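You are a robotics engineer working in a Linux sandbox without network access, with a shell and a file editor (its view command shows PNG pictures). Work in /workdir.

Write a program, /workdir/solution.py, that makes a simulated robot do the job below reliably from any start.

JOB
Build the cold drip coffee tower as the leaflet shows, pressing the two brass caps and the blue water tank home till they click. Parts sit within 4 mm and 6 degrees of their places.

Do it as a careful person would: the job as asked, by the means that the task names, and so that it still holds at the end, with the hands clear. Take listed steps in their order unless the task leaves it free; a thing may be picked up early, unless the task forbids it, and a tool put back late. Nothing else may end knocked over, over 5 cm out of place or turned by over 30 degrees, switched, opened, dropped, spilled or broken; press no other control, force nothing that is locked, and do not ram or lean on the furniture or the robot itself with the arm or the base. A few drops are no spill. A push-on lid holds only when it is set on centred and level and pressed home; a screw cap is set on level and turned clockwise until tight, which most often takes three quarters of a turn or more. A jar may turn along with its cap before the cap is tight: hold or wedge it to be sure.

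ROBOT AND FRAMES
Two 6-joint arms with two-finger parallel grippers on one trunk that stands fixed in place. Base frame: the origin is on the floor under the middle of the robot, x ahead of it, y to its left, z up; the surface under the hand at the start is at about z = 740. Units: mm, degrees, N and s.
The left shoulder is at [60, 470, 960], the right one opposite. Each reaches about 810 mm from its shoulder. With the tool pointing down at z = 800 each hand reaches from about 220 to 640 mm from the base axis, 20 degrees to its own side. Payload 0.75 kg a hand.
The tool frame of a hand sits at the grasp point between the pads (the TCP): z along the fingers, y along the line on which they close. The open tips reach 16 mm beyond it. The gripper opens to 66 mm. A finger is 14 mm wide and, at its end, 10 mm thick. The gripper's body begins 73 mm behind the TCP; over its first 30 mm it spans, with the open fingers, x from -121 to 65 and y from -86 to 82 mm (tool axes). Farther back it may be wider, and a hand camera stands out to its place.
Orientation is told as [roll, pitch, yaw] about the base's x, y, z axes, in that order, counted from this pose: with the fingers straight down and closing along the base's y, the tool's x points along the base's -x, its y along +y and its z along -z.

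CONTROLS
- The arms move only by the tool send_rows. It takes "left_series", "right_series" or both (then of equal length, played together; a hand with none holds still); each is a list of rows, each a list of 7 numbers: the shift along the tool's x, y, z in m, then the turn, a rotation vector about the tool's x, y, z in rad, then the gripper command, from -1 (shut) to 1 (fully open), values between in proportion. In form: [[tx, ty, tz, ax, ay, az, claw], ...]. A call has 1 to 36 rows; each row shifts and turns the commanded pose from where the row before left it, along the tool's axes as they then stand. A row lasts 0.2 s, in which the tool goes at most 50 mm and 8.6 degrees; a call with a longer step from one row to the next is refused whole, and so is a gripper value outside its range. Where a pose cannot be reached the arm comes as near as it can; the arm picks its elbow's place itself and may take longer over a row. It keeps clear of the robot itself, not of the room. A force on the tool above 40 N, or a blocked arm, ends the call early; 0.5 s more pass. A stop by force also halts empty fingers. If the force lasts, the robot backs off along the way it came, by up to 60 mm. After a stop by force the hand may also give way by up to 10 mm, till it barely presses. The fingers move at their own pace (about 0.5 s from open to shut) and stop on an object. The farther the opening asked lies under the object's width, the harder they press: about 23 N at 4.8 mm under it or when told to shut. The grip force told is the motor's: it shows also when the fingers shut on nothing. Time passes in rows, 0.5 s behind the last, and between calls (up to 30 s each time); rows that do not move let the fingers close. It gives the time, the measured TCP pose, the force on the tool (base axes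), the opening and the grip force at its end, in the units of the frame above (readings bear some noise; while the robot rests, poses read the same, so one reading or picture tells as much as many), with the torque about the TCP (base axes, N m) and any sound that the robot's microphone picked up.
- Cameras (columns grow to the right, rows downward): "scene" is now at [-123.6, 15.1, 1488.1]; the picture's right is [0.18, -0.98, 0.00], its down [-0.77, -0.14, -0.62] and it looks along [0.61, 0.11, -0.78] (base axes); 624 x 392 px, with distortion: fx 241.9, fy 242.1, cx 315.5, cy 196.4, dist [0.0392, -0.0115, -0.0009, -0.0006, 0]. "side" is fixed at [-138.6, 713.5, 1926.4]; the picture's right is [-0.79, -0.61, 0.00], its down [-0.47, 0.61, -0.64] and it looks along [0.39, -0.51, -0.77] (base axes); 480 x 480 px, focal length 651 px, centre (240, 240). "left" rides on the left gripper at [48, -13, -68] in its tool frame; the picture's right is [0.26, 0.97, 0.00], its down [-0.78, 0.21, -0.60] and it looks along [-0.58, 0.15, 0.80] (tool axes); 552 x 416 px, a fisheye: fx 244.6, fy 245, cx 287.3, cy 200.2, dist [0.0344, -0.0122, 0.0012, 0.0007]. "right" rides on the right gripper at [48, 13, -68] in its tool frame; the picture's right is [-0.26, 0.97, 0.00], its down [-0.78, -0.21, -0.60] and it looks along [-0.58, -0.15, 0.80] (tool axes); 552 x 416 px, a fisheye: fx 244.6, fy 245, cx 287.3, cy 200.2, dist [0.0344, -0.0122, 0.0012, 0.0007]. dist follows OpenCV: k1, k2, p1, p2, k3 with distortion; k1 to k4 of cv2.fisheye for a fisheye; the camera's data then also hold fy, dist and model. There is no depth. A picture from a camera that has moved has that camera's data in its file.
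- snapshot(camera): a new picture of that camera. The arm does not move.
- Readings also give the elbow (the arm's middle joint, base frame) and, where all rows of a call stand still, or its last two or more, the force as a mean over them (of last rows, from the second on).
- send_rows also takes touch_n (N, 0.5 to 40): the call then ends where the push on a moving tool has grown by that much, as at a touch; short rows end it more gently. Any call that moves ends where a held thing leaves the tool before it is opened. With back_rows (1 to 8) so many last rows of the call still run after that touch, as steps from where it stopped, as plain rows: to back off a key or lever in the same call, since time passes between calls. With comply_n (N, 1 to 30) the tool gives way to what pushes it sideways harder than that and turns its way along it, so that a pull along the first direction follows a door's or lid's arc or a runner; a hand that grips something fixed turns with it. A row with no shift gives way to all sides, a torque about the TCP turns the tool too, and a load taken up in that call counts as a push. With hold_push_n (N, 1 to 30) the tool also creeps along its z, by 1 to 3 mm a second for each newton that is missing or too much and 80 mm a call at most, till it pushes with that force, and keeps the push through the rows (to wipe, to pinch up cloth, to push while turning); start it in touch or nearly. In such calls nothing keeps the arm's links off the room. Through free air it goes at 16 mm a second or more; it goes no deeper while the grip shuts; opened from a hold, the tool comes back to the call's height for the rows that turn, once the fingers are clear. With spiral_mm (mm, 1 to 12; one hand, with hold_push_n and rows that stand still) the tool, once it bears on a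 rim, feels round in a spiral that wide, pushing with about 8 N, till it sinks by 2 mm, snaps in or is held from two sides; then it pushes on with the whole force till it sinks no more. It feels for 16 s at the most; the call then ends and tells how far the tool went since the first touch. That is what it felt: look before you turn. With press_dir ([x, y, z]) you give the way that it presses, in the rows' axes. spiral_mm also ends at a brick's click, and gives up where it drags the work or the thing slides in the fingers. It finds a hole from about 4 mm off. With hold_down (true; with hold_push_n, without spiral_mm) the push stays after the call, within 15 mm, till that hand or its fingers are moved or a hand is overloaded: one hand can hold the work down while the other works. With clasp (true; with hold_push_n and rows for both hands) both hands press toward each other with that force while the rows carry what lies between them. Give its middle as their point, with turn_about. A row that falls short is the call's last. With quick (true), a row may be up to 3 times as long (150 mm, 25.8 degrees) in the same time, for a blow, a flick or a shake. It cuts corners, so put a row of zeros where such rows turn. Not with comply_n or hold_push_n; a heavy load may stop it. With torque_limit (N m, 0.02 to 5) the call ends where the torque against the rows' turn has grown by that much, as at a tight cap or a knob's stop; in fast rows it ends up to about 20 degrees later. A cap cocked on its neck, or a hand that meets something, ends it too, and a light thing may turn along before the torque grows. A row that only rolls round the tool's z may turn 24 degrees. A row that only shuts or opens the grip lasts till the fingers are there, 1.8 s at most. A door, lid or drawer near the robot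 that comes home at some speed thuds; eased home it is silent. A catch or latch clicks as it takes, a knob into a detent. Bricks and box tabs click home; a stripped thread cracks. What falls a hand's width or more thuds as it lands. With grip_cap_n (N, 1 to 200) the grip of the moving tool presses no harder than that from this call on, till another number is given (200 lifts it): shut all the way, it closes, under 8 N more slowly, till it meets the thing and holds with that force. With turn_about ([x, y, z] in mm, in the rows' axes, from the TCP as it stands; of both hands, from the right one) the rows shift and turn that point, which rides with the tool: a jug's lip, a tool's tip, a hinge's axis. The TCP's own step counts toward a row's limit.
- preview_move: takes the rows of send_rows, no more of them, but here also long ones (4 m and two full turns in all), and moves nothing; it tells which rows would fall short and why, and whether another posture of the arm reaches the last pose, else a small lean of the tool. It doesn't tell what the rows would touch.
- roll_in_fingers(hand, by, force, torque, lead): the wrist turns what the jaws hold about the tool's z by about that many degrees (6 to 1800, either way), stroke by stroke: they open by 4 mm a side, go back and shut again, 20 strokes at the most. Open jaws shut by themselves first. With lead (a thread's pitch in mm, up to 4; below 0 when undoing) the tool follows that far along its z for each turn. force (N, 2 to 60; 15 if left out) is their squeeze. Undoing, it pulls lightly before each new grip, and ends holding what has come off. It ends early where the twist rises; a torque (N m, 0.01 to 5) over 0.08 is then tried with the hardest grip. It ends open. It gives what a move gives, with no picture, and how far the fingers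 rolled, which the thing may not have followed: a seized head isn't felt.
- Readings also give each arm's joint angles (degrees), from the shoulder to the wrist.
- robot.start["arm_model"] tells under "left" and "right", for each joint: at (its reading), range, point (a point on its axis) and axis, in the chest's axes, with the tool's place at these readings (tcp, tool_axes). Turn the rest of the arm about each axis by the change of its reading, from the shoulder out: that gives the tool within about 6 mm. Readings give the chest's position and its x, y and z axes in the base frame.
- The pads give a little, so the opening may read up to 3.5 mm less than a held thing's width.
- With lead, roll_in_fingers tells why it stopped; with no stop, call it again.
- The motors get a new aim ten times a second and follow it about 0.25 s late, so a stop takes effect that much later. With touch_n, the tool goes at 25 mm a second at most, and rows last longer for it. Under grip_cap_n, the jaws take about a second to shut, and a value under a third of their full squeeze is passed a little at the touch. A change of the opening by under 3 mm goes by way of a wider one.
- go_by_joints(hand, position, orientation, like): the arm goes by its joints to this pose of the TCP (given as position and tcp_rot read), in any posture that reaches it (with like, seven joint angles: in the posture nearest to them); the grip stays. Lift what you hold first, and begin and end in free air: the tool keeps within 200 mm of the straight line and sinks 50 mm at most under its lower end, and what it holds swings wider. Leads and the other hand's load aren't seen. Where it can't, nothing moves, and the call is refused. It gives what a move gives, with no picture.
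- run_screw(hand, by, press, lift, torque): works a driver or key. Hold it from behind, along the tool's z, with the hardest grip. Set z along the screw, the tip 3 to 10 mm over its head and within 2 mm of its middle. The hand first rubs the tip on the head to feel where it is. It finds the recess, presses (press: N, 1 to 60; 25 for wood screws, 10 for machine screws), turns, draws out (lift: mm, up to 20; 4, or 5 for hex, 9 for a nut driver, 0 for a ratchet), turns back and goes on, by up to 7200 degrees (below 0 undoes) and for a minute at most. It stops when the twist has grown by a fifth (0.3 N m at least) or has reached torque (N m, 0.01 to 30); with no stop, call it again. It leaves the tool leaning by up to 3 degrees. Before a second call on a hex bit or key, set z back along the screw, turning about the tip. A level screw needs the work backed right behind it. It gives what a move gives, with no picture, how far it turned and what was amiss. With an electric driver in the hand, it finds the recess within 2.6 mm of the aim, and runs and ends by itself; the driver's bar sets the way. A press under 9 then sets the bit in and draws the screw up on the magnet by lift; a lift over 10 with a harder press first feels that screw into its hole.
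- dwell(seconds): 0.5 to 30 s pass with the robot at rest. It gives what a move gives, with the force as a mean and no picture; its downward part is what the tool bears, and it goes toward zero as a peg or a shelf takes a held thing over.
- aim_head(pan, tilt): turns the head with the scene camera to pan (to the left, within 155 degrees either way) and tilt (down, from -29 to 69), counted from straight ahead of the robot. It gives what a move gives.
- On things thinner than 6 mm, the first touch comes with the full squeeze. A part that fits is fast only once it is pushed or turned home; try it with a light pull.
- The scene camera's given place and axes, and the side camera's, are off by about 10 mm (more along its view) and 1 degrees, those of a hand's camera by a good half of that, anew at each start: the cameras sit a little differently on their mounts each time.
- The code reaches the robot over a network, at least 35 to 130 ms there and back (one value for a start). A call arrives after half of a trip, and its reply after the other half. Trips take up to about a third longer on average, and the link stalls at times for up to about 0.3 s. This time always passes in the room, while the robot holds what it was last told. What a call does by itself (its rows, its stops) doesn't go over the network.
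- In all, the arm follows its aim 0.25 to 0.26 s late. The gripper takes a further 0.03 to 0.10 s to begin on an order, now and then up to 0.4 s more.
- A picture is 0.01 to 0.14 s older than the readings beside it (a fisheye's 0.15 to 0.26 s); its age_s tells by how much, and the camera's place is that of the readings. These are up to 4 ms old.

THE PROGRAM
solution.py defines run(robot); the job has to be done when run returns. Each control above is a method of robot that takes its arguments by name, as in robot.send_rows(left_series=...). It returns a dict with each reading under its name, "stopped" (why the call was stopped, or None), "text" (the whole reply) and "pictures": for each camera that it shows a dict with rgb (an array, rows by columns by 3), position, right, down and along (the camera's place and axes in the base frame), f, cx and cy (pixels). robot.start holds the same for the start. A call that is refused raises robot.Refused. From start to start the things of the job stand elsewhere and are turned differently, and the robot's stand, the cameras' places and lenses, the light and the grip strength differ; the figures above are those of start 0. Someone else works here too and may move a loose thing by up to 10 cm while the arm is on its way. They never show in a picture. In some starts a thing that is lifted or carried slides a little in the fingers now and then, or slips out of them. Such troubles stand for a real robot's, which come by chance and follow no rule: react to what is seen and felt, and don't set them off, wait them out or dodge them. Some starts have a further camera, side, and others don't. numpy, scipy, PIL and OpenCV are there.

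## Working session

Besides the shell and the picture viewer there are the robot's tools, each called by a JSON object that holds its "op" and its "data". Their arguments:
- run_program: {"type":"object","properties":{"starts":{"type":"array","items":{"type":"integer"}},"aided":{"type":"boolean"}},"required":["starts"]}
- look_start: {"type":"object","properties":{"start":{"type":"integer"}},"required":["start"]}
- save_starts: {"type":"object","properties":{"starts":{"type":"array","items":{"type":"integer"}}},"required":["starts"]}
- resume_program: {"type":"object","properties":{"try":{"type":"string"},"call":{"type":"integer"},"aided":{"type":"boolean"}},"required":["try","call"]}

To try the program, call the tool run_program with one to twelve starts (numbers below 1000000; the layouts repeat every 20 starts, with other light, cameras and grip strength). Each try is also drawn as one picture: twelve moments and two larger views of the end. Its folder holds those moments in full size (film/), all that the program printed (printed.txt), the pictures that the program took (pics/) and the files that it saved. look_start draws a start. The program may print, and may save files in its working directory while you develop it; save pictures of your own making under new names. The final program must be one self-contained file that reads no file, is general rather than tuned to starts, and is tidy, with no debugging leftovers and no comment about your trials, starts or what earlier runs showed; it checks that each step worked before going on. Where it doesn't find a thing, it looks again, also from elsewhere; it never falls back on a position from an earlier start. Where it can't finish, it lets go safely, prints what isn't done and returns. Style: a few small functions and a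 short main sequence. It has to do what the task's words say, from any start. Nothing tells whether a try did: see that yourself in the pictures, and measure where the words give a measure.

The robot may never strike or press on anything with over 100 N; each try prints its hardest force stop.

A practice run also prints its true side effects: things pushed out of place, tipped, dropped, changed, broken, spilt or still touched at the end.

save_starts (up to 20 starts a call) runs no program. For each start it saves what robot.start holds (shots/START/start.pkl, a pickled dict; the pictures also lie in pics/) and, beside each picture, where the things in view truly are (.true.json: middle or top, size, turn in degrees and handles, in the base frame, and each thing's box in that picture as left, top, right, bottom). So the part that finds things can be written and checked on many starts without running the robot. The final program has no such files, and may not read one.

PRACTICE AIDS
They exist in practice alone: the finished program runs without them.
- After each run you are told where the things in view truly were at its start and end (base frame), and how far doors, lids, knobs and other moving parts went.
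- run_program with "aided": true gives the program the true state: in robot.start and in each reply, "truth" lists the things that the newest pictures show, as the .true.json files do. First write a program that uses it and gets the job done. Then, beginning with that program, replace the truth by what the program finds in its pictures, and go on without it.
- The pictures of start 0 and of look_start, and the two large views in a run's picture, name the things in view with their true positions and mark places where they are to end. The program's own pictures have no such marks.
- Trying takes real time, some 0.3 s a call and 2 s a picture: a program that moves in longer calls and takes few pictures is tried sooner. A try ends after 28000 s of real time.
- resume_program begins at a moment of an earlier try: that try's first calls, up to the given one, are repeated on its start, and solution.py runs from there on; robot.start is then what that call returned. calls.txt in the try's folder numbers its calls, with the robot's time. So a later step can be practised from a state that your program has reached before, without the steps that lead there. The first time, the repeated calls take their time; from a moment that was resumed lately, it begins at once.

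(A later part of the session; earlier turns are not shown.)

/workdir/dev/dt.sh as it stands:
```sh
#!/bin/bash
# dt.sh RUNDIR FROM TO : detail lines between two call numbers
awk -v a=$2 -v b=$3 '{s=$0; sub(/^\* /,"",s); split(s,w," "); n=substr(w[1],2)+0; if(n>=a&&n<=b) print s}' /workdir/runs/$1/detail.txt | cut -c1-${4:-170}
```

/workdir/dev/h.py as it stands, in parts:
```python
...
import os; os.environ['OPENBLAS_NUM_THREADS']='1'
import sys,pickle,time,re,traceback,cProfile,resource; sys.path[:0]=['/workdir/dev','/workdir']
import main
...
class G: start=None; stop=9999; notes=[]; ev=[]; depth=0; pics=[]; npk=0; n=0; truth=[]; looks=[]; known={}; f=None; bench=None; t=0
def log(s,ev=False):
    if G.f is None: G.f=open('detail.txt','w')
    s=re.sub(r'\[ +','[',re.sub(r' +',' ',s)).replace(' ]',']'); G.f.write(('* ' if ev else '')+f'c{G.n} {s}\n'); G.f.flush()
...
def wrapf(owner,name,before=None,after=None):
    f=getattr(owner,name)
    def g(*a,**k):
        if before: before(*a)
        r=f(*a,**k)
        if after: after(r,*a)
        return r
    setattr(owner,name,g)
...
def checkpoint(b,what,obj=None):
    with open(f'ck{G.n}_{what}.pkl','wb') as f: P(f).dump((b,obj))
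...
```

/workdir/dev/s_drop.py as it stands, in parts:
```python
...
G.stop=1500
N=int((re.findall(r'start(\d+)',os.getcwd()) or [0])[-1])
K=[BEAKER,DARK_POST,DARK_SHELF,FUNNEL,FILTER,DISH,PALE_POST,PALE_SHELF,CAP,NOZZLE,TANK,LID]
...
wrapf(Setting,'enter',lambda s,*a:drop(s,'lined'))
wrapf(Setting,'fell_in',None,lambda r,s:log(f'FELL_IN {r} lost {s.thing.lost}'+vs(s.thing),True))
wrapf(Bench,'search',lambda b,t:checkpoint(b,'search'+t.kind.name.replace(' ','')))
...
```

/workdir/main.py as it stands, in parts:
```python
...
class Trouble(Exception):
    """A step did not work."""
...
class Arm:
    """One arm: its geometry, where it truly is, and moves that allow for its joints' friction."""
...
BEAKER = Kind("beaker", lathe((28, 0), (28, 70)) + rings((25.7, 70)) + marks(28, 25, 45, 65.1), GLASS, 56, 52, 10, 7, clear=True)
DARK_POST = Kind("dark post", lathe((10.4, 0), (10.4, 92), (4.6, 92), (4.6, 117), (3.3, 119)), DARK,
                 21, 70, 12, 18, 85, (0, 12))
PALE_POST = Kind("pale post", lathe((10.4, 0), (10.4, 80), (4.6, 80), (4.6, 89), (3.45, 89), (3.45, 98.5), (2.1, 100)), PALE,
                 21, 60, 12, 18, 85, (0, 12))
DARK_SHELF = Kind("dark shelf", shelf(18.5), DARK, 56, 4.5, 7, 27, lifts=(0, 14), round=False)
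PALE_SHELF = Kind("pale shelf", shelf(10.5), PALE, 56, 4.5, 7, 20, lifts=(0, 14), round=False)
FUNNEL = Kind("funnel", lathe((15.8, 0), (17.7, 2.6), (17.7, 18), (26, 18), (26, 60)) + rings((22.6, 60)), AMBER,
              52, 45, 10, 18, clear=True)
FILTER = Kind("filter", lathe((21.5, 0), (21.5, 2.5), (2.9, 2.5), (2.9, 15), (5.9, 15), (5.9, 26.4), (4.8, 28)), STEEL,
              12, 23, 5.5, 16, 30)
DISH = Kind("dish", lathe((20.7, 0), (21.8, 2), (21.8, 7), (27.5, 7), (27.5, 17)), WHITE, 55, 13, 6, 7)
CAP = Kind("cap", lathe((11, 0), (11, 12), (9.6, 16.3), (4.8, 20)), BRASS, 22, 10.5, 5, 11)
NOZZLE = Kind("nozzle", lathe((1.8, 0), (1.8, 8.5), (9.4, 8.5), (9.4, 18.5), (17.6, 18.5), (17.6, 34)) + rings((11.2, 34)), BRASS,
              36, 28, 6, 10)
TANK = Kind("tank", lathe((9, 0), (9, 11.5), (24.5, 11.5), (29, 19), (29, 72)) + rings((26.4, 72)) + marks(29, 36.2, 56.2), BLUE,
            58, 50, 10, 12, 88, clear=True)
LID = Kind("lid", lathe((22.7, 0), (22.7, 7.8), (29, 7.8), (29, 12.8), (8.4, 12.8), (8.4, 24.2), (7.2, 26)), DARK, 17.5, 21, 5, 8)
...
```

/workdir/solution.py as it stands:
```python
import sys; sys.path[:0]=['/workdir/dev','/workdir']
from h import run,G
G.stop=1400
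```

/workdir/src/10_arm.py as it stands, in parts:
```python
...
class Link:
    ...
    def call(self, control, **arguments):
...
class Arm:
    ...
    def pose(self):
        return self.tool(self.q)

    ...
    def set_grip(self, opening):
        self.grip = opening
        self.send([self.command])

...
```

{"op": "run_program", "data": {"starts": [452,453,454,455,456,457,458,459,460,464,463,467], "aided": true}}

```text
start 452: the program ran to its end; ended at 1115 s after 687 calls; force stops 0; side effects: none; picture: runs/053_start452/film.png
truly, at the start (base frame, mm): coffee tower base middle [400.0, 14.0, 759.0], turned -130.0 degrees; dark tower post middle [527.0, 366.0, 811.0], turned -90.0 degrees; pale tower post middle [526.0, 250.0, 802.0], turned -90.0 degrees; dark tower post middle [527.0, 308.0, 811.0], turned -90.0 degrees; pale tower post middle [526.0, 192.0, 802.0], turned -90.0 degrees; dark tower shelf middle [503.0, -321.0, 758.0], turned -95.0 degrees; pale tower shelf middle [593.0, -329.0, 758.0], turned -95.0 degrees; small glass beaker middle [665.0, 59.0, 775.0], turned -82.0 degrees; amber coffee funnel middle [574.0, 29.0, 770.0], turned 34.0 degrees; steel filter disc middle [340.0, 428.0, 754.0], turned 94.0 degrees; white drip dish middle [354.0, 238.0, 748.0], turned 85.0 degrees; brass drip nozzle middle [507.0, -165.0, 757.0], turned 76.0 degrees; wooden tank lid middle [675.0, 165.0, 753.0], turned -6.0 degrees; brass post cap middle [355.0, -465.0, 750.0], turned 113.0 degrees; brass post cap middle [451.0, -151.0, 750.0], turned -63.0 degrees; blue water tank middle [349.0, -211.0, 776.0], turned -65.0 degrees
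truly, at the end (base frame, mm): coffee tower base middle [400.0, 14.0, 759.0], turned -130.0 degrees; dark tower post middle [354.0, -42.0, 819.0], turned -111.0 degrees; pale tower post middle [354.0, -42.0, 911.0], turned -110.0 degrees; dark tower post middle [446.0, 70.0, 819.0], turned -116.0 degrees; pale tower post middle [446.0, 70.0, 911.0], turned -62.0 degrees; dark tower shelf middle [401.0, 14.0, 856.0], turned -130.0 degrees; pale tower shelf middle [400.0, 14.0, 945.0], turned -130.0 degrees; small glass beaker middle [400.0, 13.0, 795.0], turned -11.0 degrees; amber coffee funnel middle [401.0, 14.0, 873.0], turned 97.0 degrees; steel filter disc middle [400.0, 15.0, 880.0], turned 1.0 degrees; white drip dish middle [402.0, 13.0, 904.0], turned 77.0 degrees; brass drip nozzle middle [400.0, 13.0, 948.0], turned 94.0 degrees; wooden tank lid middle [400.0, 12.0, 1033.0], turned -32.0 degrees; brass post cap middle [446.0, 70.0, 960.0], turned -81.0 degrees; brass post cap middle [354.0, -42.0, 960.0], turned -33.0 degrees; blue water tank middle [400.0, 13.0, 991.0], turned -120.0 degrees

start 453: the program ran to its end; ended at 936 s after 556 calls; force stops 0; side effects: none; picture: runs/053_start453/film.png
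truly, at the start (base frame, mm): coffee tower base middle [426.0, -82.0, 759.0], turned -10.0 degrees; dark tower post middle [557.0, 268.0, 811.0], turned -98.0 degrees; pale tower post middle [542.0, 153.0, 802.0], turned -98.0 degrees; dark tower post middle [549.0, 211.0, 811.0], turned -98.0 degrees; pale tower post middle [534.0, 96.0, 802.0], turned -98.0 degrees; dark tower shelf middle [504.0, -398.0, 758.0], turned -97.0 degrees; pale tower shelf middle [593.0, -409.0, 758.0], turned -97.0 degrees; small glass beaker middle [374.0, 60.0, 775.0], turned -136.0 degrees; amber coffee funnel middle [444.0, 178.0, 770.0], turned -9.0 degrees; steel filter disc middle [431.0, 284.0, 754.0], turned -17.0 degrees; white drip dish middle [662.0, 179.0, 748.0], turned 12.0 degrees; brass drip nozzle middle [464.0, -249.0, 757.0], turned 175.0 degrees; wooden tank lid middle [604.0, 380.0, 753.0], turned -121.0 degrees; brass post cap middle [342.0, -194.0, 750.0], turned 31.0 degrees; brass post cap middle [421.0, -186.0, 750.0], turned 63.0 degrees; blue water tank middle [297.0, -445.0, 776.0], turned 16.0 degrees
truly, at the end (base frame, mm): coffee tower base middle [426.0, -82.0, 759.0], turned -10.0 degrees; dark tower post middle [356.0, -69.0, 819.0], turned -98.0 degrees; pale tower post middle [356.0, -69.0, 911.0], turned -90.0 degrees; dark tower post middle [497.0, -94.0, 819.0], turned -38.0 degrees; pale tower post middle [497.0, -94.0, 911.0], turned -174.0 degrees; dark tower shelf middle [427.0, -82.0, 856.0], turned 170.0 degrees; pale tower shelf middle [427.0, -82.0, 945.0], turned 170.0 degrees; small glass beaker middle [427.0, -81.0, 795.0], turned -145.0 degrees; amber coffee funnel middle [428.0, -83.0, 873.0], turned -96.0 degrees; steel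 filter disc middle [428.0, -82.0, 880.0], turned -132.0 degrees; white drip dish middle [429.0, -83.0, 904.0], turned -33.0 degrees; brass drip nozzle middle [428.0, -81.0, 948.0], turned -176.0 degrees; wooden tank lid middle [429.0, -81.0, 1033.0], turned 111.0 degrees; brass post cap middle [356.0, -69.0, 960.0], turned 90.0 degrees; brass post cap middle [497.0, -94.0, 960.0], turned -13.0 degrees; blue water tank middle [428.0, -81.0, 991.0], turned -43.0 degrees

start 454: the program ran to its end; ended at 999 s after 595 calls; force stops 0; side effects: none; picture: runs/053_start454/film.png
truly, at the start (base frame, mm): coffee tower base middle [422.0, -30.0, 759.0], turned 142.0 degrees; dark tower post middle [556.0, 327.0, 811.0], turned -90.0 degrees; pale tower post middle [556.0, 211.0, 802.0], turned -90.0 degrees; dark tower post middle [556.0, 269.0, 811.0], turned -90.0 degrees; pale tower post middle [556.0, 153.0, 802.0], turned -90.0 degrees; dark tower shelf middle [482.0, -367.0, 758.0], turned -84.0 degrees; pale tower shelf middle [572.0, -359.0, 758.0], turned -84.0 degrees; small glass beaker middle [429.0, 132.0, 775.0], turned 141.0 degrees; amber coffee funnel middle [383.0, 279.0, 770.0], turned 36.0 degrees; steel filter disc middle [484.0, 289.0, 754.0], turned 17.0 degrees; white drip dish middle [448.0, 403.0, 748.0], turned 163.0 degrees; brass drip nozzle middle [553.0, -198.0, 757.0], turned 20.0 degrees; wooden tank lid middle [650.0, 247.0, 753.0], turned 72.0 degrees; brass post cap middle [336.0, -215.0, 750.0], turned 61.0 degrees; brass post cap middle [290.0, -188.0, 750.0], turned -75.0 degrees; blue water tank middle [312.0, -373.0, 776.0], turned -23.0 degrees
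truly, at the end (base frame, mm): coffee tower base middle [422.0, -30.0, 759.0], turned 142.0 degrees; dark tower post middle [479.0, -74.0, 819.0], turned -79.0 degrees; pale tower post middle [366.0, 15.0, 911.0], turned -115.0 degrees; dark tower post middle [366.0, 15.0, 819.0], turned -83.0 degrees; pale tower post middle [479.0, -75.0, 911.0], turned -174.0 degrees; dark tower shelf middle [422.0, -29.0, 856.0], turned -38.0 degrees; pale tower shelf middle [422.0, -30.0, 945.0], turned 142.0 degrees; small glass beaker middle [422.0, -31.0, 795.0], turned 128.0 degrees; amber coffee funnel middle [423.0, -29.0, 873.0], turned -11.0 degrees; steel filter disc middle [423.0, -29.0, 880.0], turned -22.0 degrees; white drip dish middle [422.0, -30.0, 904.0], turned 78.0 degrees; brass drip nozzle middle [422.0, -31.0, 948.0], turned 40.0 degrees; wooden tank lid middle [421.0, -31.0, 1033.0], turned 35.0 degrees; brass post cap middle [479.0, -75.0, 960.0], turned 76.0 degrees; brass post cap middle [366.0, 15.0, 960.0], turned -44.0 degrees; blue water tank middle [422.0, -31.0, 991.0], turned 95.0 degrees

start 455: the program ran to its end; ended at 1333 s after 783 calls; force stops 0; side effects: none; picture: runs/053_start455/film.png
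truly, at the start (base frame, mm): coffee tower base middle [477.0, -115.0, 759.0], turned -89.0 degrees; dark tower post middle [509.0, 333.0, 811.0], turned -73.0 degrees; pale tower post middle [542.0, 221.0, 802.0], turned -73.0 degrees; dark tower post middle [525.0, 277.0, 811.0], turned -73.0 degrees; pale tower post middle [558.0, 166.0, 802.0], turned -73.0 degrees; dark tower shelf middle [489.0, -374.0, 758.0], turned -91.0 degrees; pale tower shelf middle [579.0, -376.0, 758.0], turned -91.0 degrees; small glass beaker middle [357.0, 127.0, 775.0], turned 83.0 degrees; amber coffee funnel middle [544.0, 40.0, 770.0], turned 17.0 degrees; steel filter disc middle [398.0, 41.0, 754.0], turned -168.0 degrees; white drip dish middle [695.0, 205.0, 748.0], turned -155.0 degrees; brass drip nozzle middle [336.0, -147.0, 757.0], turned 15.0 degrees; wooden tank lid middle [454.0, 425.0, 753.0], turned 78.0 degrees; brass post cap middle [340.0, -206.0, 750.0], turned 48.0 degrees; brass post cap middle [289.0, -361.0, 750.0], turned -148.0 degrees; blue water tank middle [395.0, -476.0, 776.0], turned -13.0 degrees
truly, at the end (base frame, mm): coffee tower base middle [477.0, -115.0, 759.0], turned -89.0 degrees; dark tower post middle [476.0, -43.0, 819.0], turned -84.0 degrees; pale tower post middle [476.0, -42.0, 911.0], turned -68.0 degrees; dark tower post middle [478.0, -186.0, 819.0], turned -117.0 degrees; pale tower post middle [478.0, -186.0, 911.0], turned -109.0 degrees; dark tower shelf middle [477.0, -114.0, 856.0], turned -89.0 degrees; pale tower shelf middle [477.0, -114.0, 945.0], turned -89.0 degrees; small glass beaker middle [477.0, -116.0, 795.0], turned 165.0 degrees; amber coffee funnel middle [477.0, -115.0, 873.0], turned 47.0 degrees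; steel filter disc middle [478.0, -116.0, 880.0], turned -152.0 degrees; white drip dish middle [477.0, -115.0, 904.0], turned -166.0 degrees; brass drip nozzle middle [477.0, -114.0, 948.0], turned 33.0 degrees; wooden tank lid middle [478.0, -114.0, 1033.0], turned 168.0 degrees; brass post cap middle [476.0, -42.0, 960.0], turned 8.0 degrees; brass post cap middle [478.0, -186.0, 960.0], turned -137.0 degrees; blue water tank middle [477.0, -114.0, 991.0], turned 11.0 degrees

start 456: the program ran to its end; ended at 1053 s after 614 calls; force stops 0; side effects: none; picture: runs/053_start456/film.png
truly, at the start (base frame, mm): coffee tower base middle [366.0, -6.0, 759.0], turned 106.0 degrees; dark tower post middle [556.0, 327.0, 811.0], turned -90.0 degrees; pale tower post middle [556.0, 211.0, 802.0], turned -90.0 degrees; dark tower post middle [556.0, 269.0, 811.0], turned -90.0 degrees; pale tower post middle [556.0, 153.0, 802.0], turned -90.0 degrees; dark tower shelf middle [493.0, -334.0, 758.0], turned -69.0 degrees; pale tower shelf middle [578.0, -303.0, 758.0], turned -69.0 degrees; small glass beaker middle [401.0, 187.0, 775.0], turned 157.0 degrees; amber coffee funnel middle [512.0, -13.0, 770.0], turned -66.0 degrees; steel filter disc middle [679.0, 181.0, 754.0], turned 96.0 degrees; white drip dish middle [600.0, 53.0, 748.0], turned -3.0 degrees; brass drip nozzle middle [366.0, -208.0, 757.0], turned -122.0 degrees; wooden tank lid middle [440.0, 303.0, 753.0], turned -55.0 degrees; brass post cap middle [459.0, -204.0, 750.0], turned -75.0 degrees; brass post cap middle [586.0, -79.0, 750.0], turned 131.0 degrees; blue water tank middle [290.0, -383.0, 776.0], turned -142.0 degrees
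truly, at the end (base frame, mm): coffee tower base middle [366.0, -6.0, 759.0], turned 106.0 degrees; dark tower post middle [386.0, -75.0, 819.0], turned -113.0 degrees; pale tower post middle [386.0, -75.0, 911.0], turned -110.0 degrees; dark tower post middle [346.0, 63.0, 819.0], turned -99.0 degrees; pale tower post middle [346.0, 64.0, 911.0], turned -115.0 degrees; dark tower shelf middle [367.0, -6.0, 856.0], turned -74.0 degrees; pale tower shelf middle [366.0, -5.0, 945.0], turned -74.0 degrees; small glass beaker middle [367.0, -5.0, 795.0], turned 133.0 degrees; amber coffee funnel middle [367.0, -7.0, 873.0], turned -54.0 degrees; steel filter disc middle [366.0, -6.0, 880.0], turned 82.0 degrees; white drip dish middle [367.0, -7.0, 904.0], turned -39.0 degrees; brass drip nozzle middle [366.0, -4.0, 948.0], turned -94.0 degrees; wooden tank lid middle [367.0, -5.0, 1033.0], turned -50.0 degrees; brass post cap middle [386.0, -75.0, 960.0], turned -64.0 degrees; brass post cap middle [346.0, 64.0, 960.0], turned 156.0 degrees; blue water tank middle [366.0, -4.0, 991.0], turned 164.0 degrees

start 457: the program ran to its end; ended at 1326 s after 770 calls; force stops 0; side effects: none; picture: runs/053_start457/film.png
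truly, at the start (base frame, mm): coffee tower base middle [500.0, -135.0, 759.0], turned -180.0 degrees; dark tower post middle [657.0, 242.0, 811.0], turned -73.0 degrees; pale tower post middle [691.0, 131.0, 802.0], turned -73.0 degrees; dark tower post middle [674.0, 187.0, 811.0], turned -73.0 degrees; pale tower post middle [708.0, 76.0, 802.0], turned -73.0 degrees; dark tower shelf middle [497.0, -353.0, 758.0], turned -91.0 degrees; pale tower shelf middle [587.0, -354.0, 758.0], turned -91.0 degrees; small glass beaker middle [321.0, -118.0, 775.0], turned 83.0 degrees; amber coffee funnel middle [402.0, 274.0, 770.0], turned 119.0 degrees; steel filter disc middle [528.0, 173.0, 754.0], turned 35.0 degrees; white drip dish middle [295.0, 311.0, 748.0], turned -18.0 degrees; brass drip nozzle middle [339.0, 29.0, 757.0], turned 7.0 degrees; wooden tank lid middle [655.0, 427.0, 753.0], turned 44.0 degrees; brass post cap middle [424.0, -232.0, 750.0], turned 8.0 degrees; brass post cap middle [604.0, 5.0, 750.0], turned 170.0 degrees; blue water tank middle [326.0, -409.0, 776.0], turned -38.0 degrees
truly, at the end (base frame, mm): coffee tower base middle [500.0, -135.0, 759.0], turned -180.0 degrees; dark tower post middle [428.0, -135.0, 819.0], turned -83.0 degrees; pale tower post middle [428.0, -135.0, 911.0], turned -100.0 degrees; dark tower post middle [572.0, -134.0, 819.0], turned -160.0 degrees; pale tower post middle [573.0, -134.0, 911.0], turned 114.0 degrees; dark tower shelf middle [500.0, -134.0, 856.0], turned -180.0 degrees; pale tower shelf middle [501.0, -134.0, 945.0], turned -180.0 degrees; small glass beaker middle [501.0, -135.0, 795.0], turned 67.0 degrees; amber coffee funnel middle [501.0, -134.0, 873.0], turned -30.0 degrees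; steel filter disc middle [501.0, -135.0, 880.0], turned -18.0 degrees; white drip dish middle [501.0, -135.0, 904.0], turned -146.0 degrees; brass drip nozzle middle [501.0, -133.0, 948.0], turned -61.0 degrees; wooden tank lid middle [502.0, -133.0, 1033.0], turned -36.0 degrees; brass post cap middle [428.0, -135.0, 960.0], turned 154.0 degrees; brass post cap middle [573.0, -134.0, 960.0], turned -140.0 degrees; blue water tank middle [501.0, -133.0, 991.0], turned -85.0 degrees

start 458: the program ran to its end; ended at 1085 s after 636 calls; force stops 0; side effects: none; picture: runs/053_start458/film.png
truly, at the start (base frame, mm): coffee tower base middle [446.0, -71.0, 759.0], turned 14.0 degrees; dark tower post middle [642.0, 202.0, 811.0], turned -94.0 degrees; pale tower post middle [634.0, 86.0, 802.0], turned -94.0 degrees; dark tower post middle [638.0, 144.0, 811.0], turned -94.0 degrees; pale tower post middle [629.0, 29.0, 802.0], turned -94.0 degrees; dark tower shelf middle [490.0, -395.0, 758.0], turned -87.0 degrees; pale tower shelf middle [580.0, -390.0, 758.0], turned -87.0 degrees; small glass beaker middle [422.0, 350.0, 775.0], turned -96.0 degrees; amber coffee funnel middle [410.0, 77.0, 770.0], turned -83.0 degrees; steel filter disc middle [347.0, 298.0, 754.0], turned -8.0 degrees; white drip dish middle [653.0, 299.0, 748.0], turned -124.0 degrees; brass drip nozzle middle [411.0, -528.0, 757.0], turned 18.0 degrees; wooden tank lid middle [550.0, 86.0, 753.0], turned 95.0 degrees; brass post cap middle [284.0, -371.0, 750.0], turned 105.0 degrees; brass post cap middle [321.0, -276.0, 750.0], turned -6.0 degrees; blue water tank middle [326.0, -364.0, 773.0], turned 93.0 degrees
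truly, at the end (base frame, mm): coffee tower base middle [446.0, -71.0, 759.0], turned 14.0 degrees; dark tower post middle [516.0, -53.0, 819.0], turned -131.0 degrees; pale tower post middle [516.0, -53.0, 911.0], turned -100.0 degrees; dark tower post middle [376.0, -89.0, 819.0], turned -79.0 degrees; pale tower post middle [376.0, -89.0, 911.0], turned -112.0 degrees; dark tower shelf middle [446.0, -70.0, 856.0], turned -166.0 degrees; pale tower shelf middle [445.0, -71.0, 945.0], turned -166.0 degrees; small glass beaker middle [447.0, -71.0, 795.0], turned 156.0 degrees; amber coffee funnel middle [446.0, -71.0, 873.0], turned -98.0 degrees; steel filter disc middle [447.0, -71.0, 880.0], turned -134.0 degrees; white drip dish middle [446.0, -72.0, 904.0], turned -160.0 degrees; brass drip nozzle middle [445.0, -70.0, 948.0], turned 155.0 degrees; wooden tank lid middle [445.0, -70.0, 1033.0], turned 42.0 degrees; brass post cap middle [376.0, -89.0, 960.0], turned 130.0 degrees; brass post cap middle [516.0, -53.0, 960.0], turned 97.0 degrees; blue water tank middle [445.0, -70.0, 991.0], turned -29.0 degrees

start 459: the program ran to its end; ended at 1032 s after 635 calls; force stops 0; side effects: none; picture: runs/053_start459/film.png
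truly, at the start (base frame, mm): coffee tower base middle [444.0, -105.0, 759.0], turned -89.0 degrees; dark tower post middle [540.0, 239.0, 811.0], turned -88.0 degrees; pale tower post middle [543.0, 123.0, 802.0], turned -88.0 degrees; dark tower post middle [541.0, 181.0, 811.0], turned -88.0 degrees; pale tower post middle [545.0, 65.0, 802.0], turned -88.0 degrees; dark tower shelf middle [476.0, -368.0, 758.0], turned -90.0 degrees; pale tower shelf middle [566.0, -368.0, 758.0], turned -90.0 degrees; small glass beaker middle [321.0, 34.0, 775.0], turned -157.0 degrees; amber coffee funnel middle [637.0, 6.0, 770.0], turned 56.0 degrees; steel filter disc middle [589.0, 343.0, 754.0], turned -9.0 degrees; white drip dish middle [449.0, 73.0, 748.0], turned 130.0 degrees; brass drip nozzle middle [298.0, -490.0, 757.0], turned -175.0 degrees; wooden tank lid middle [665.0, 135.0, 753.0], turned 42.0 degrees; brass post cap middle [542.0, -144.0, 750.0], turned 39.0 degrees; brass post cap middle [583.0, -189.0, 750.0], turned 106.0 degrees; blue water tank middle [314.0, -129.0, 776.0], turned -63.0 degrees
truly, at the end (base frame, mm): coffee tower base middle [444.0, -105.0, 759.0], turned -89.0 degrees; dark tower post middle [442.0, -33.0, 819.0], turned -100.0 degrees; pale tower post middle [442.0, -33.0, 911.0], turned -99.0 degrees; dark tower post middle [446.0, -177.0, 819.0], turned 47.0 degrees; pale tower post middle [446.0, -177.0, 911.0], turned -50.0 degrees; dark tower shelf middle [444.0, -105.0, 856.0], turned -89.0 degrees; pale tower shelf middle [444.0, -105.0, 945.0], turned -88.0 degrees; small glass beaker middle [446.0, -105.0, 795.0], turned -175.0 degrees; amber coffee funnel middle [445.0, -105.0, 873.0], turned 2.0 degrees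; steel filter disc middle [445.0, -106.0, 880.0], turned -82.0 degrees; white drip dish middle [445.0, -106.0, 904.0], turned 78.0 degrees; brass drip nozzle middle [444.0, -106.0, 948.0], turned -136.0 degrees; wooden tank lid middle [444.0, -106.0, 1033.0], turned 45.0 degrees; brass post cap middle [446.0, -177.0, 960.0], turned -27.0 degrees; brass post cap middle [442.0, -33.0, 960.0], turned 122.0 degrees; blue water tank middle [444.0, -106.0, 991.0], turned -79.0 degrees

start 460: the program ran to its end; ended at 1243 s after 653 calls; force stops 0; side effects: none; picture: runs/053_start460/film.png
truly, at the start (base frame, mm): coffee tower base middle [426.0, -60.0, 759.0], turned -90.0 degrees; dark tower post middle [630.0, 231.0, 811.0], turned -80.0 degrees; pale tower post middle [650.0, 117.0, 802.0], turned -80.0 degrees; dark tower post middle [640.0, 174.0, 811.0], turned -80.0 degrees; pale tower post middle [660.0, 60.0, 802.0], turned -80.0 degrees; dark tower shelf middle [504.0, -348.0, 758.0], turned -90.0 degrees; pale tower shelf middle [594.0, -349.0, 758.0], turned -90.0 degrees; small glass beaker middle [313.0, -184.0, 775.0], turned 157.0 degrees; amber coffee funnel middle [355.0, 420.0, 770.0], turned -51.0 degrees; steel filter disc middle [348.0, 276.0, 754.0], turned -102.0 degrees; white drip dish middle [535.0, 8.0, 748.0], turned 24.0 degrees; brass drip nozzle middle [358.0, -313.0, 753.0], turned 148.0 degrees; wooden tank lid middle [553.0, 127.0, 753.0], turned -175.0 degrees; brass post cap middle [310.0, -64.0, 750.0], turned -24.0 degrees; brass post cap middle [596.0, -111.0, 750.0], turned 174.0 degrees; blue water tank middle [272.0, -365.0, 768.0], turned -112.0 degrees
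truly, at the end (base frame, mm): coffee tower base middle [426.0, -60.0, 759.0], turned -90.0 degrees; dark tower post middle [426.0, -132.0, 819.0], turned -127.0 degrees; pale tower post middle [426.0, -132.0, 911.0], turned -110.0 degrees; dark tower post middle [426.0, 12.0, 819.0], turned -95.0 degrees; pale tower post middle [426.0, 12.0, 911.0], turned -165.0 degrees; dark tower shelf middle [427.0, -59.0, 856.0], turned -90.0 degrees; pale tower shelf middle [426.0, -60.0, 945.0], turned -90.0 degrees; small glass beaker middle [427.0, -59.0, 795.0], turned 158.0 degrees; amber coffee funnel middle [426.0, -60.0, 873.0], turned -68.0 degrees; steel filter disc middle [428.0, -60.0, 880.0], turned 147.0 degrees; white drip dish middle [426.0, -61.0, 904.0], turned 59.0 degrees; brass drip nozzle middle [427.0, -60.0, 948.0], turned 26.0 degrees; wooden tank lid middle [428.0, -61.0, 1033.0], turned 142.0 degrees; brass post cap middle [426.0, -132.0, 960.0], turned -108.0 degrees; brass post cap middle [426.0, 12.0, 960.0], turned 179.0 degrees; blue water tank middle [427.0, -60.0, 991.0], turned 58.0 degrees

start 464: the program ran to its end; ended at 1294 s after 755 calls; force stops 0; side effects: none; picture: runs/053_start464/film.png
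truly, at the start (base frame, mm): coffee tower base middle [452.0, -145.0, 759.0], turned -23.0 degrees; dark tower post middle [622.0, 316.0, 811.0], turned -92.0 degrees; pale tower post middle [619.0, 200.0, 802.0], turned -92.0 degrees; dark tower post middle [621.0, 258.0, 811.0], turned -92.0 degrees; pale tower post middle [617.0, 142.0, 802.0], turned -92.0 degrees; dark tower shelf middle [498.0, -365.0, 758.0], turned -97.0 degrees; pale tower shelf middle [588.0, -376.0, 758.0], turned -97.0 degrees; small glass beaker middle [355.0, 316.0, 775.0], turned -78.0 degrees; amber coffee funnel middle [440.0, 261.0, 770.0], turned -170.0 degrees; steel filter disc middle [483.0, 65.0, 754.0], turned 10.0 degrees; white drip dish middle [634.0, -44.0, 748.0], turned 25.0 degrees; brass drip nozzle middle [305.0, -307.0, 757.0], turned -115.0 degrees; wooden tank lid middle [421.0, 159.0, 753.0], turned -180.0 degrees; brass post cap middle [307.0, -373.0, 750.0], turned 45.0 degrees; brass post cap middle [333.0, -13.0, 750.0], turned -130.0 degrees; blue water tank middle [284.0, -468.0, 768.0], turned 107.0 degrees
truly, at the end (base frame, mm): coffee tower base middle [452.0, -145.0, 759.0], turned -23.0 degrees; dark tower post middle [518.0, -173.0, 819.0], turned -129.0 degrees; pale tower post middle [519.0, -173.0, 911.0], turned -131.0 degrees; dark tower post middle [386.0, -117.0, 819.0], turned -113.0 degrees; pale tower post middle [386.0, -117.0, 911.0], turned -117.0 degrees; dark tower shelf middle [452.0, -145.0, 856.0], turned 157.0 degrees; pale tower shelf middle [452.0, -145.0, 945.0], turned 157.0 degrees; small glass beaker middle [454.0, -146.0, 795.0], turned 157.0 degrees; amber coffee funnel middle [452.0, -145.0, 873.0], turned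 46.0 degrees; steel filter disc middle [453.0, -146.0, 880.0], turned -1.0 degrees; white drip dish middle [452.0, -146.0, 904.0], turned 26.0 degrees; brass drip nozzle middle [452.0, -144.0, 948.0], turned -89.0 degrees; wooden tank lid middle [452.0, -145.0, 1033.0], turned 161.0 degrees; brass post cap middle [386.0, -117.0, 960.0], turned 51.0 degrees; brass post cap middle [519.0, -173.0, 960.0], turned -167.0 degrees; blue water tank middle [452.0, -144.0, 991.0], turned 57.0 degrees

start 463: the program ran to its end; ended at 1137 s after 669 calls; force stops 0; side effects: none; picture: runs/053_start463/film.png
truly, at the start (base frame, mm): coffee tower base middle [431.0, -85.0, 759.0], turned 108.0 degrees; dark tower post middle [579.0, 371.0, 811.0], turned -119.0 degrees; pale tower post middle [523.0, 269.0, 802.0], turned -119.0 degrees; dark tower post middle [551.0, 320.0, 811.0], turned -119.0 degrees; pale tower post middle [496.0, 218.0, 802.0], turned -119.0 degrees; dark tower shelf middle [469.0, -317.0, 758.0], turned -96.0 degrees; pale tower shelf middle [558.0, -326.0, 758.0], turned -96.0 degrees; small glass beaker middle [482.0, 103.0, 775.0], turned 5.0 degrees; amber coffee funnel middle [340.0, 415.0, 770.0], turned -98.0 degrees; steel filter disc middle [312.0, 279.0, 754.0], turned -18.0 degrees; white drip dish middle [386.0, 276.0, 748.0], turned 95.0 degrees; brass drip nozzle middle [291.0, 4.0, 757.0], turned 1.0 degrees; wooden tank lid middle [333.0, 170.0, 753.0], turned 106.0 degrees; brass post cap middle [588.0, -44.0, 750.0], turned 158.0 degrees; brass post cap middle [595.0, -92.0, 750.0], turned 96.0 degrees; blue water tank middle [365.0, -487.0, 776.0], turned -175.0 degrees
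truly, at the end (base frame, mm): coffee tower base middle [431.0, -85.0, 759.0], turned 108.0 degrees; dark tower post middle [453.0, -154.0, 819.0], turned -86.0 degrees; pale tower post middle [408.0, -17.0, 911.0], turned -160.0 degrees; dark tower post middle [408.0, -17.0, 819.0], turned -99.0 degrees; pale tower post middle [454.0, -153.0, 911.0], turned 132.0 degrees; dark tower shelf middle [431.0, -84.0, 856.0], turned -72.0 degrees; pale tower shelf middle [431.0, -86.0, 945.0], turned -72.0 degrees; small glass beaker middle [430.0, -86.0, 795.0], turned -25.0 degrees; amber coffee funnel middle [432.0, -84.0, 873.0], turned -48.0 degrees; steel filter disc middle [431.0, -83.0, 880.0], turned 58.0 degrees; white drip dish middle [432.0, -85.0, 904.0], turned 176.0 degrees; brass drip nozzle middle [431.0, -86.0, 948.0], turned -3.0 degrees; wooden tank lid middle [431.0, -85.0, 1033.0], turned 85.0 degrees; brass post cap middle [408.0, -17.0, 960.0], turned 119.0 degrees; brass post cap middle [454.0, -153.0, 960.0], turned 72.0 degrees; blue water tank middle [431.0, -86.0, 991.0], turned -107.0 degrees

start 467: the program ran to its end; ended at 1206 s after 720 calls; force stops 0; side effects: none; picture: runs/053_start467/film.png
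truly, at the start (base frame, mm): coffee tower base middle [457.0, -102.0, 759.0], turned -162.0 degrees; dark tower post middle [485.0, 223.0, 811.0], turned -125.0 degrees; pale tower post middle [419.0, 128.0, 802.0], turned -125.0 degrees; dark tower post middle [452.0, 175.0, 811.0], turned -125.0 degrees; pale tower post middle [386.0, 80.0, 802.0], turned -125.0 degrees; dark tower shelf middle [496.0, -371.0, 758.0], turned -92.0 degrees; pale tower shelf middle [586.0, -374.0, 758.0], turned -92.0 degrees; small glass beaker middle [598.0, 172.0, 775.0], turned -78.0 degrees; amber coffee funnel middle [296.0, -33.0, 770.0], turned 93.0 degrees; steel filter disc middle [578.0, 358.0, 754.0], turned 108.0 degrees; white drip dish middle [638.0, 61.0, 748.0], turned -53.0 degrees; brass drip nozzle middle [302.0, -421.0, 757.0], turned -179.0 degrees; wooden tank lid middle [410.0, 324.0, 753.0], turned 91.0 degrees; brass post cap middle [427.0, 11.0, 750.0], turned 162.0 degrees; brass post cap middle [558.0, 55.0, 750.0], turned 35.0 degrees; blue water tank middle [391.0, -484.0, 776.0], turned 73.0 degrees
truly, at the end (base frame, mm): coffee tower base middle [457.0, -102.0, 759.0], turned -162.0 degrees; dark tower post middle [389.0, -125.0, 819.0], turned -92.0 degrees; pale tower post middle [526.0, -80.0, 911.0], turned -166.0 degrees; dark tower post middle [526.0, -80.0, 819.0], turned -40.0 degrees; pale tower post middle [389.0, -124.0, 911.0], turned -139.0 degrees; dark tower shelf middle [458.0, -102.0, 856.0], turned -162.0 degrees; pale tower shelf middle [458.0, -102.0, 945.0], turned -162.0 degrees; small glass beaker middle [457.0, -104.0, 795.0], turned -54.0 degrees; amber coffee funnel middle [459.0, -102.0, 873.0], turned 46.0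 degrees; steel filter disc middle [459.0, -103.0, 880.0], turned 9.0 degrees; white drip dish middle [459.0, -102.0, 904.0], turned -67.0 degrees; brass drip nozzle middle [457.0, -102.0, 948.0], turned -148.0 degrees; wooden tank lid middle [458.0, -102.0, 1033.0], turned 174.0 degrees; brass post cap middle [389.0, -124.0, 960.0], turned -123.0 degrees; brass post cap middle [526.0, -80.0, 960.0], turned 59.0 degrees; blue water tank middle [457.0, -102.0, 991.0], turned 117.0 degrees
```

```bash
cd /workdir; cp -r src src_053; for f in runs/053_*/detail.txt; do echo "== $f snaps $(grep -c snap $f)"; grep -E '^\*' $f | grep -v -E 'END|found' | cut -c3-150 | head -12; done; cd dev; export OPENBLAS_NUM_THREADS=1; python3 st.py 053 | tail -16; python3 fe.py 053 | tail -15
```

```text
== runs/053_start452/detail.txt snaps 3
c348 TEXT stopped in row 8 (left hand): the held thing left the tool; the commanded pose is now the measured one
c349 PRINT dish: stopped in row 8 (left hand): the held thing left the tool; the commanded pose is now the measured one
== runs/053_start453/detail.txt snaps 3
== runs/053_start454/detail.txt snaps 3
== runs/053_start455/detail.txt snaps 3
c78 MOVED beaker [357. 127. 775.] -> [374. 182. 775.] tilt 0
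c78 PRINT beaker: it is not where it was
c292 TEXT stopped in row 10 (left hand): the held thing left the tool; the commanded pose is now the measured one
c293 PRINT funnel: stopped in row 10 (left hand): the held thing left the tool; the commanded pose is now the measured one
== runs/053_start456/detail.txt snaps 3
== runs/053_start457/detail.txt snaps 3
== runs/053_start458/detail.txt snaps 3
c307 MOVED dish [653. 299. 748.] -> [709. 275. 748.] tilt 0
c307 L124 come_over l j4.2/0.1 dish 0.60/164 d46.9/0.0 e[-7.6 1.5 1.4] lean 0.1/0 foot 0 rel [-22. -16.4 47.9] [0.2 -0.1 0.2]
c307 PRINT dish: it is not where it was
== runs/053_start459/detail.txt snaps 3
c147 PRINT dark post: the hand has no room there
== runs/053_start460/detail.txt snaps 3
c239 TEXT stopped in row 8 (left hand): the held thing left the tool; the commanded pose is now the measured one
c240 PRINT funnel: stopped in row 8 (left hand): the held thing left the tool; the commanded pose is now the measured one
c538 TEXT stopped in row 8 (right hand): the held thing left the tool; the commanded pose is now the measured one
c539 PRINT nozzle: stopped in row 8 (right hand): the held thing left the tool; the commanded pose is now the measured one
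c544 MOVED nozzle [358. -313. 753.] -> [354. -312. 753.] tilt 50
== runs/053_start463/detail.txt snaps 3
c235 TEXT stopped in row 10 (left hand): the held thing left the tool; the commanded pose is now the measured one
c236 PRINT funnel: stopped in row 10 (left hand): the held thing left the tool; the commanded pose is now the measured one
c241 MOVED funnel [340. 415. 770.] -> [335. 416. 770.] tilt 0
== runs/053_start464/detail.txt snaps 3
== runs/053_start467/detail.txt snaps 3
funnel       n 12 take calls 14 set calls 21 max 29 attempts [12] pre [0.6 0.8] post [0.7 1.3]
filter       n 12 take calls 12 set calls 19 max 28 attempts [12] pre [0.4 0.8] post [0.7 1.2]
dish         n 12 take calls 12 set calls 20 max 34 attempts [12] pre [0.6 0.8] post [1.  1.4]
pale post    n 24 take calls 11 set calls 20 max 46 attempts [23  1] pre [0.5 0.8] post [0.6 1.2]
pale shelf   n 12 take calls 11 set calls 38 max 69 attempts [11  1] pre [0.4 0.6] post [1.  1.8]
cap          n 24 take calls 12 set calls 26 max 48 attempts [22  1  1] pre [0.3 0.6] post [0.7 1.1]
nozzle       n 12 take calls 12 set calls 22 max 38 attempts [12] pre [0.4 0.8] post [0.8 1.2]
tank         n 12 take calls 11 set calls 22 max 31 attempts [12] pre [0.5 0.5] post [0.6 1.3]
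lid          n 12 take calls 12 set calls 21 max 34 attempts [12] pre [0.4 0.7] post [0.9 1.4]
dark post*   n  3 take calls 13 set calls 19 max 23 attempts [3] pre [0.2 0.6] post [0.7 1.4]
pale post*   n  3 take calls 11 set calls 20 max 22 attempts [3] pre [0.4 0.5] post [1.  1.5]
filter*      n  3 take calls 11 set calls 18 max 19 attempts [3] pre [0.6 0.7] post [0.7 1.2]
cap*         n  1 take calls 10 set calls 20 max 20 attempts [1] pre [0.6 0.6] post [1.5 1.5]
lid*         n  1 take calls 10 set calls 19 max 19 attempts [1] pre [0.3 0.3] post [0.5 0.5]
tank*        n  1 take calls 11 set calls 20 max 20 attempts [1] pre [0.4 0.4] post [0.9 0.9]
dish*        n  1 take calls 13 set calls 28 max 28 attempts [1] pre [0.4 0.4] post [0.5 0.5]
beaker      n12 from base mean 1.4 top [1.4 2.  2.  2.2] from parent mean 1.4 top [1.4 2.  2.  2.2] tilt max 0
dark shelf  n12 from base mean 0.9 top [1.  1.  1.  1.4] from parent mean 0.9 top [1.  1.  1.  1.4] tilt max 0
funnel      n12 from base mean 1.0 top [1.4 1.4 2.  2.2] from parent mean 0.9 top [1.  1.  1.4 1.4] tilt max 0
filter      n12 from base mean 1.4 top [2.  2.  2.  2.2] from parent mean 1.2 top [1.4 1.4 1.4 2. ] tilt max 0
dish        n12 from base mean 1.3 top [1.4 2.  2.2 3.2] from parent mean 0.8 top [1.  1.  1.4 1.4] tilt max 0
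pale shelf  n12 from base mean 0.6 top [1.  1.  1.  1.4] from parent mean 0.6 top [1.  1.  1.  1.4] tilt max 0
nozzle      n12 from base mean 1.2 top [1.4 2.  2.2 2.2] from parent mean 0.9 top [1.  1.  1.  1.4] tilt max 0
tank        n12 from base mean 1.2 top [1.4 2.  2.2 2.2] from parent mean 0.0 top [0. 0. 0. 0.] tilt max 0
lid         n12 from base mean 1.5 top [2.  2.2 2.8 3.2] from parent mean 0.9 top [1.  1.  1.4 1.4] tilt max 0
```

```bash
cd /workdir; dev/dt.sh 053_start459 133 156 180; grep -h "no room" runs/0{46,47,49,50,51,52}_*/detail.txt runs/048*/printed.txt | cut -c1-100; grep -h "out of reach" runs/0{46,47,49,50,51,52}_*/detail.txt | cut -c1-100
```

```text
c134 L57 check l j0.5/0.1 dark post 0.76/232 d0.7/0.5 e[0.1 -2.1 0.6] lean 0.3/0 foot 20 off [0.4 -1.8 0.1] mis 1.8 op 42.5 F[0. 0. -5.]
c135 L58 check r j0.2/0.0 base:0.52 dost:0.61 dost:0.75 post:0.54 post:0.47 dish:0.37 fnel:0.74 bker:0.51
c135 == dark post t227.1 cpu28
c135 take dark post left cost 13.5 at [542.1 179.1 752.5] lean 0 hand tilt 50/50
c140 L59 come_over l j2.0/0.2 dark post 0.81/233 d1.0/0.0 e[0. -1.9 1.] lean 0.0/0 foot 12 rel [38. -0.8 32.6] [-0.3 -0. 0.3] op 42.5 F[1. 0. 3.]
c142 L60 come_over l j0.2/0.1 dark post 0.82/233 d0.1/0.0 e[0. -2. 0.9] lean 0.0/0 foot 12 rel [39. 0.7 32.4] [-0. 0. 0.2] op 42.5 F[0. 0. 3.]
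c144 L61 grip l j0.5/0.1 dark post 0.88/236 d0.2/0.0 e[0. -2.2 0.8] lean 0.0/0 foot 12 rel [-1.3 1. -0.2] [-0.1 0.2 0.2] op 42.5 F[-0. 0. 3.]
c147 L62 take l j1.1/0.0 dark post 0.83/237 d1.1/0.9 e[1.3 -1.4 0.2] lean 0.9/0 foot 62 rel [-0.9 0.1 -0.6] [0. -0.7 0.] op 19.0 F[-1. -0. -5.]
c147 PRINT dark post: the hand has no room there
c149 L63 recover l j0.7/0.1 dark post 0.77/243 d0.5/0.1 e[1.8 -0.5 -0.5] lean 1.0/0 foot 113 op 19.0 F[2. -2. -4.]
c155 L64 change_view l j1.2/0.2 dark post 0.84/233 d0.9/0.3 e[-1.4 0.1 -0.7] lean 0.3/1 foot 40 off [-1.2 0.7 39.8] mis 1.4 op 19.0 F[-0. 2. 2.]
c156 L65 change_view r j1.4/0.2 dark post 0.60/111 d0.7/0.5 e[-0.8 0.6 -0.2] lean 0.8/1 foot 40 off [-1.5 0.4 40.3] mis 1.6
filter: the hand has no room there
* c270 PRINT filter: the place is out of reach
* c189 PRINT dark post: the place is out of reach
```

```bash
cd /workdir/dev; export OPENBLAS_NUM_THREADS=1; cat > s_slip.py <<'E'
"stress test: lets some parts go early in their carry"
import sys,os,re,random; sys.path[:0]=['/workdir/dev','/workdir']
import h
from h import *
G.stop=1300
N=int((re.findall(r'start(\d+)',os.getcwd()) or [0])[-1]); R=random.Random(N)
K=[BEAKER,DARK_POST,DARK_SHELF,FUNNEL,FILTER,DISH,PALE_POST,PALE_SHELF,CAP,NOZZLE,TANK,LID]
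todo={K[(N+3*j)%12]:R.randint(6,13) for j in range(4)}
_follow,_row=Arm.follow,Arm.row
def follow(a,path,joints=True):
    held=G.bench.held(a) if G.bench else []
    if held and held[0].kind in todo and sys._getframe(1).f_code.co_name=='travel' and len(path)>8:
        kind=held[0].kind; k=min(todo.pop(kind),len(path)-3); G.left=k; G.wide=min(kind.width+12,66)
        _follow(a,path[:k+2]); G.left=None; log(f'SLIP {kind.name} row {k}/{len(path)} from {held[0].origin[:3,3]} at {held[0].pose()[:3,3]}',True)
        a.link.call('dwell',seconds=0.5); a.set_grip(0); raise Trouble('slipped')
    _follow(a,path,joints)
def row(a,pose):
    if getattr(G,'left',None) is not None:
        G.left-=1
        if G.left<=0: a.grip=G.wide
    return _row(a,pose)
Arm.follow,Arm.row=follow,row
wrapf(Setting,'fell_in',None,lambda r,s:r and log(f'FELL_IN {r}',True))
wrapf(Bench,'search',lambda b,t:checkpoint(b,'search'+t.kind.name.replace(' ','')))
E
cp s_slip.py ../solution.py; cd ..
```

```text
(no output)
```

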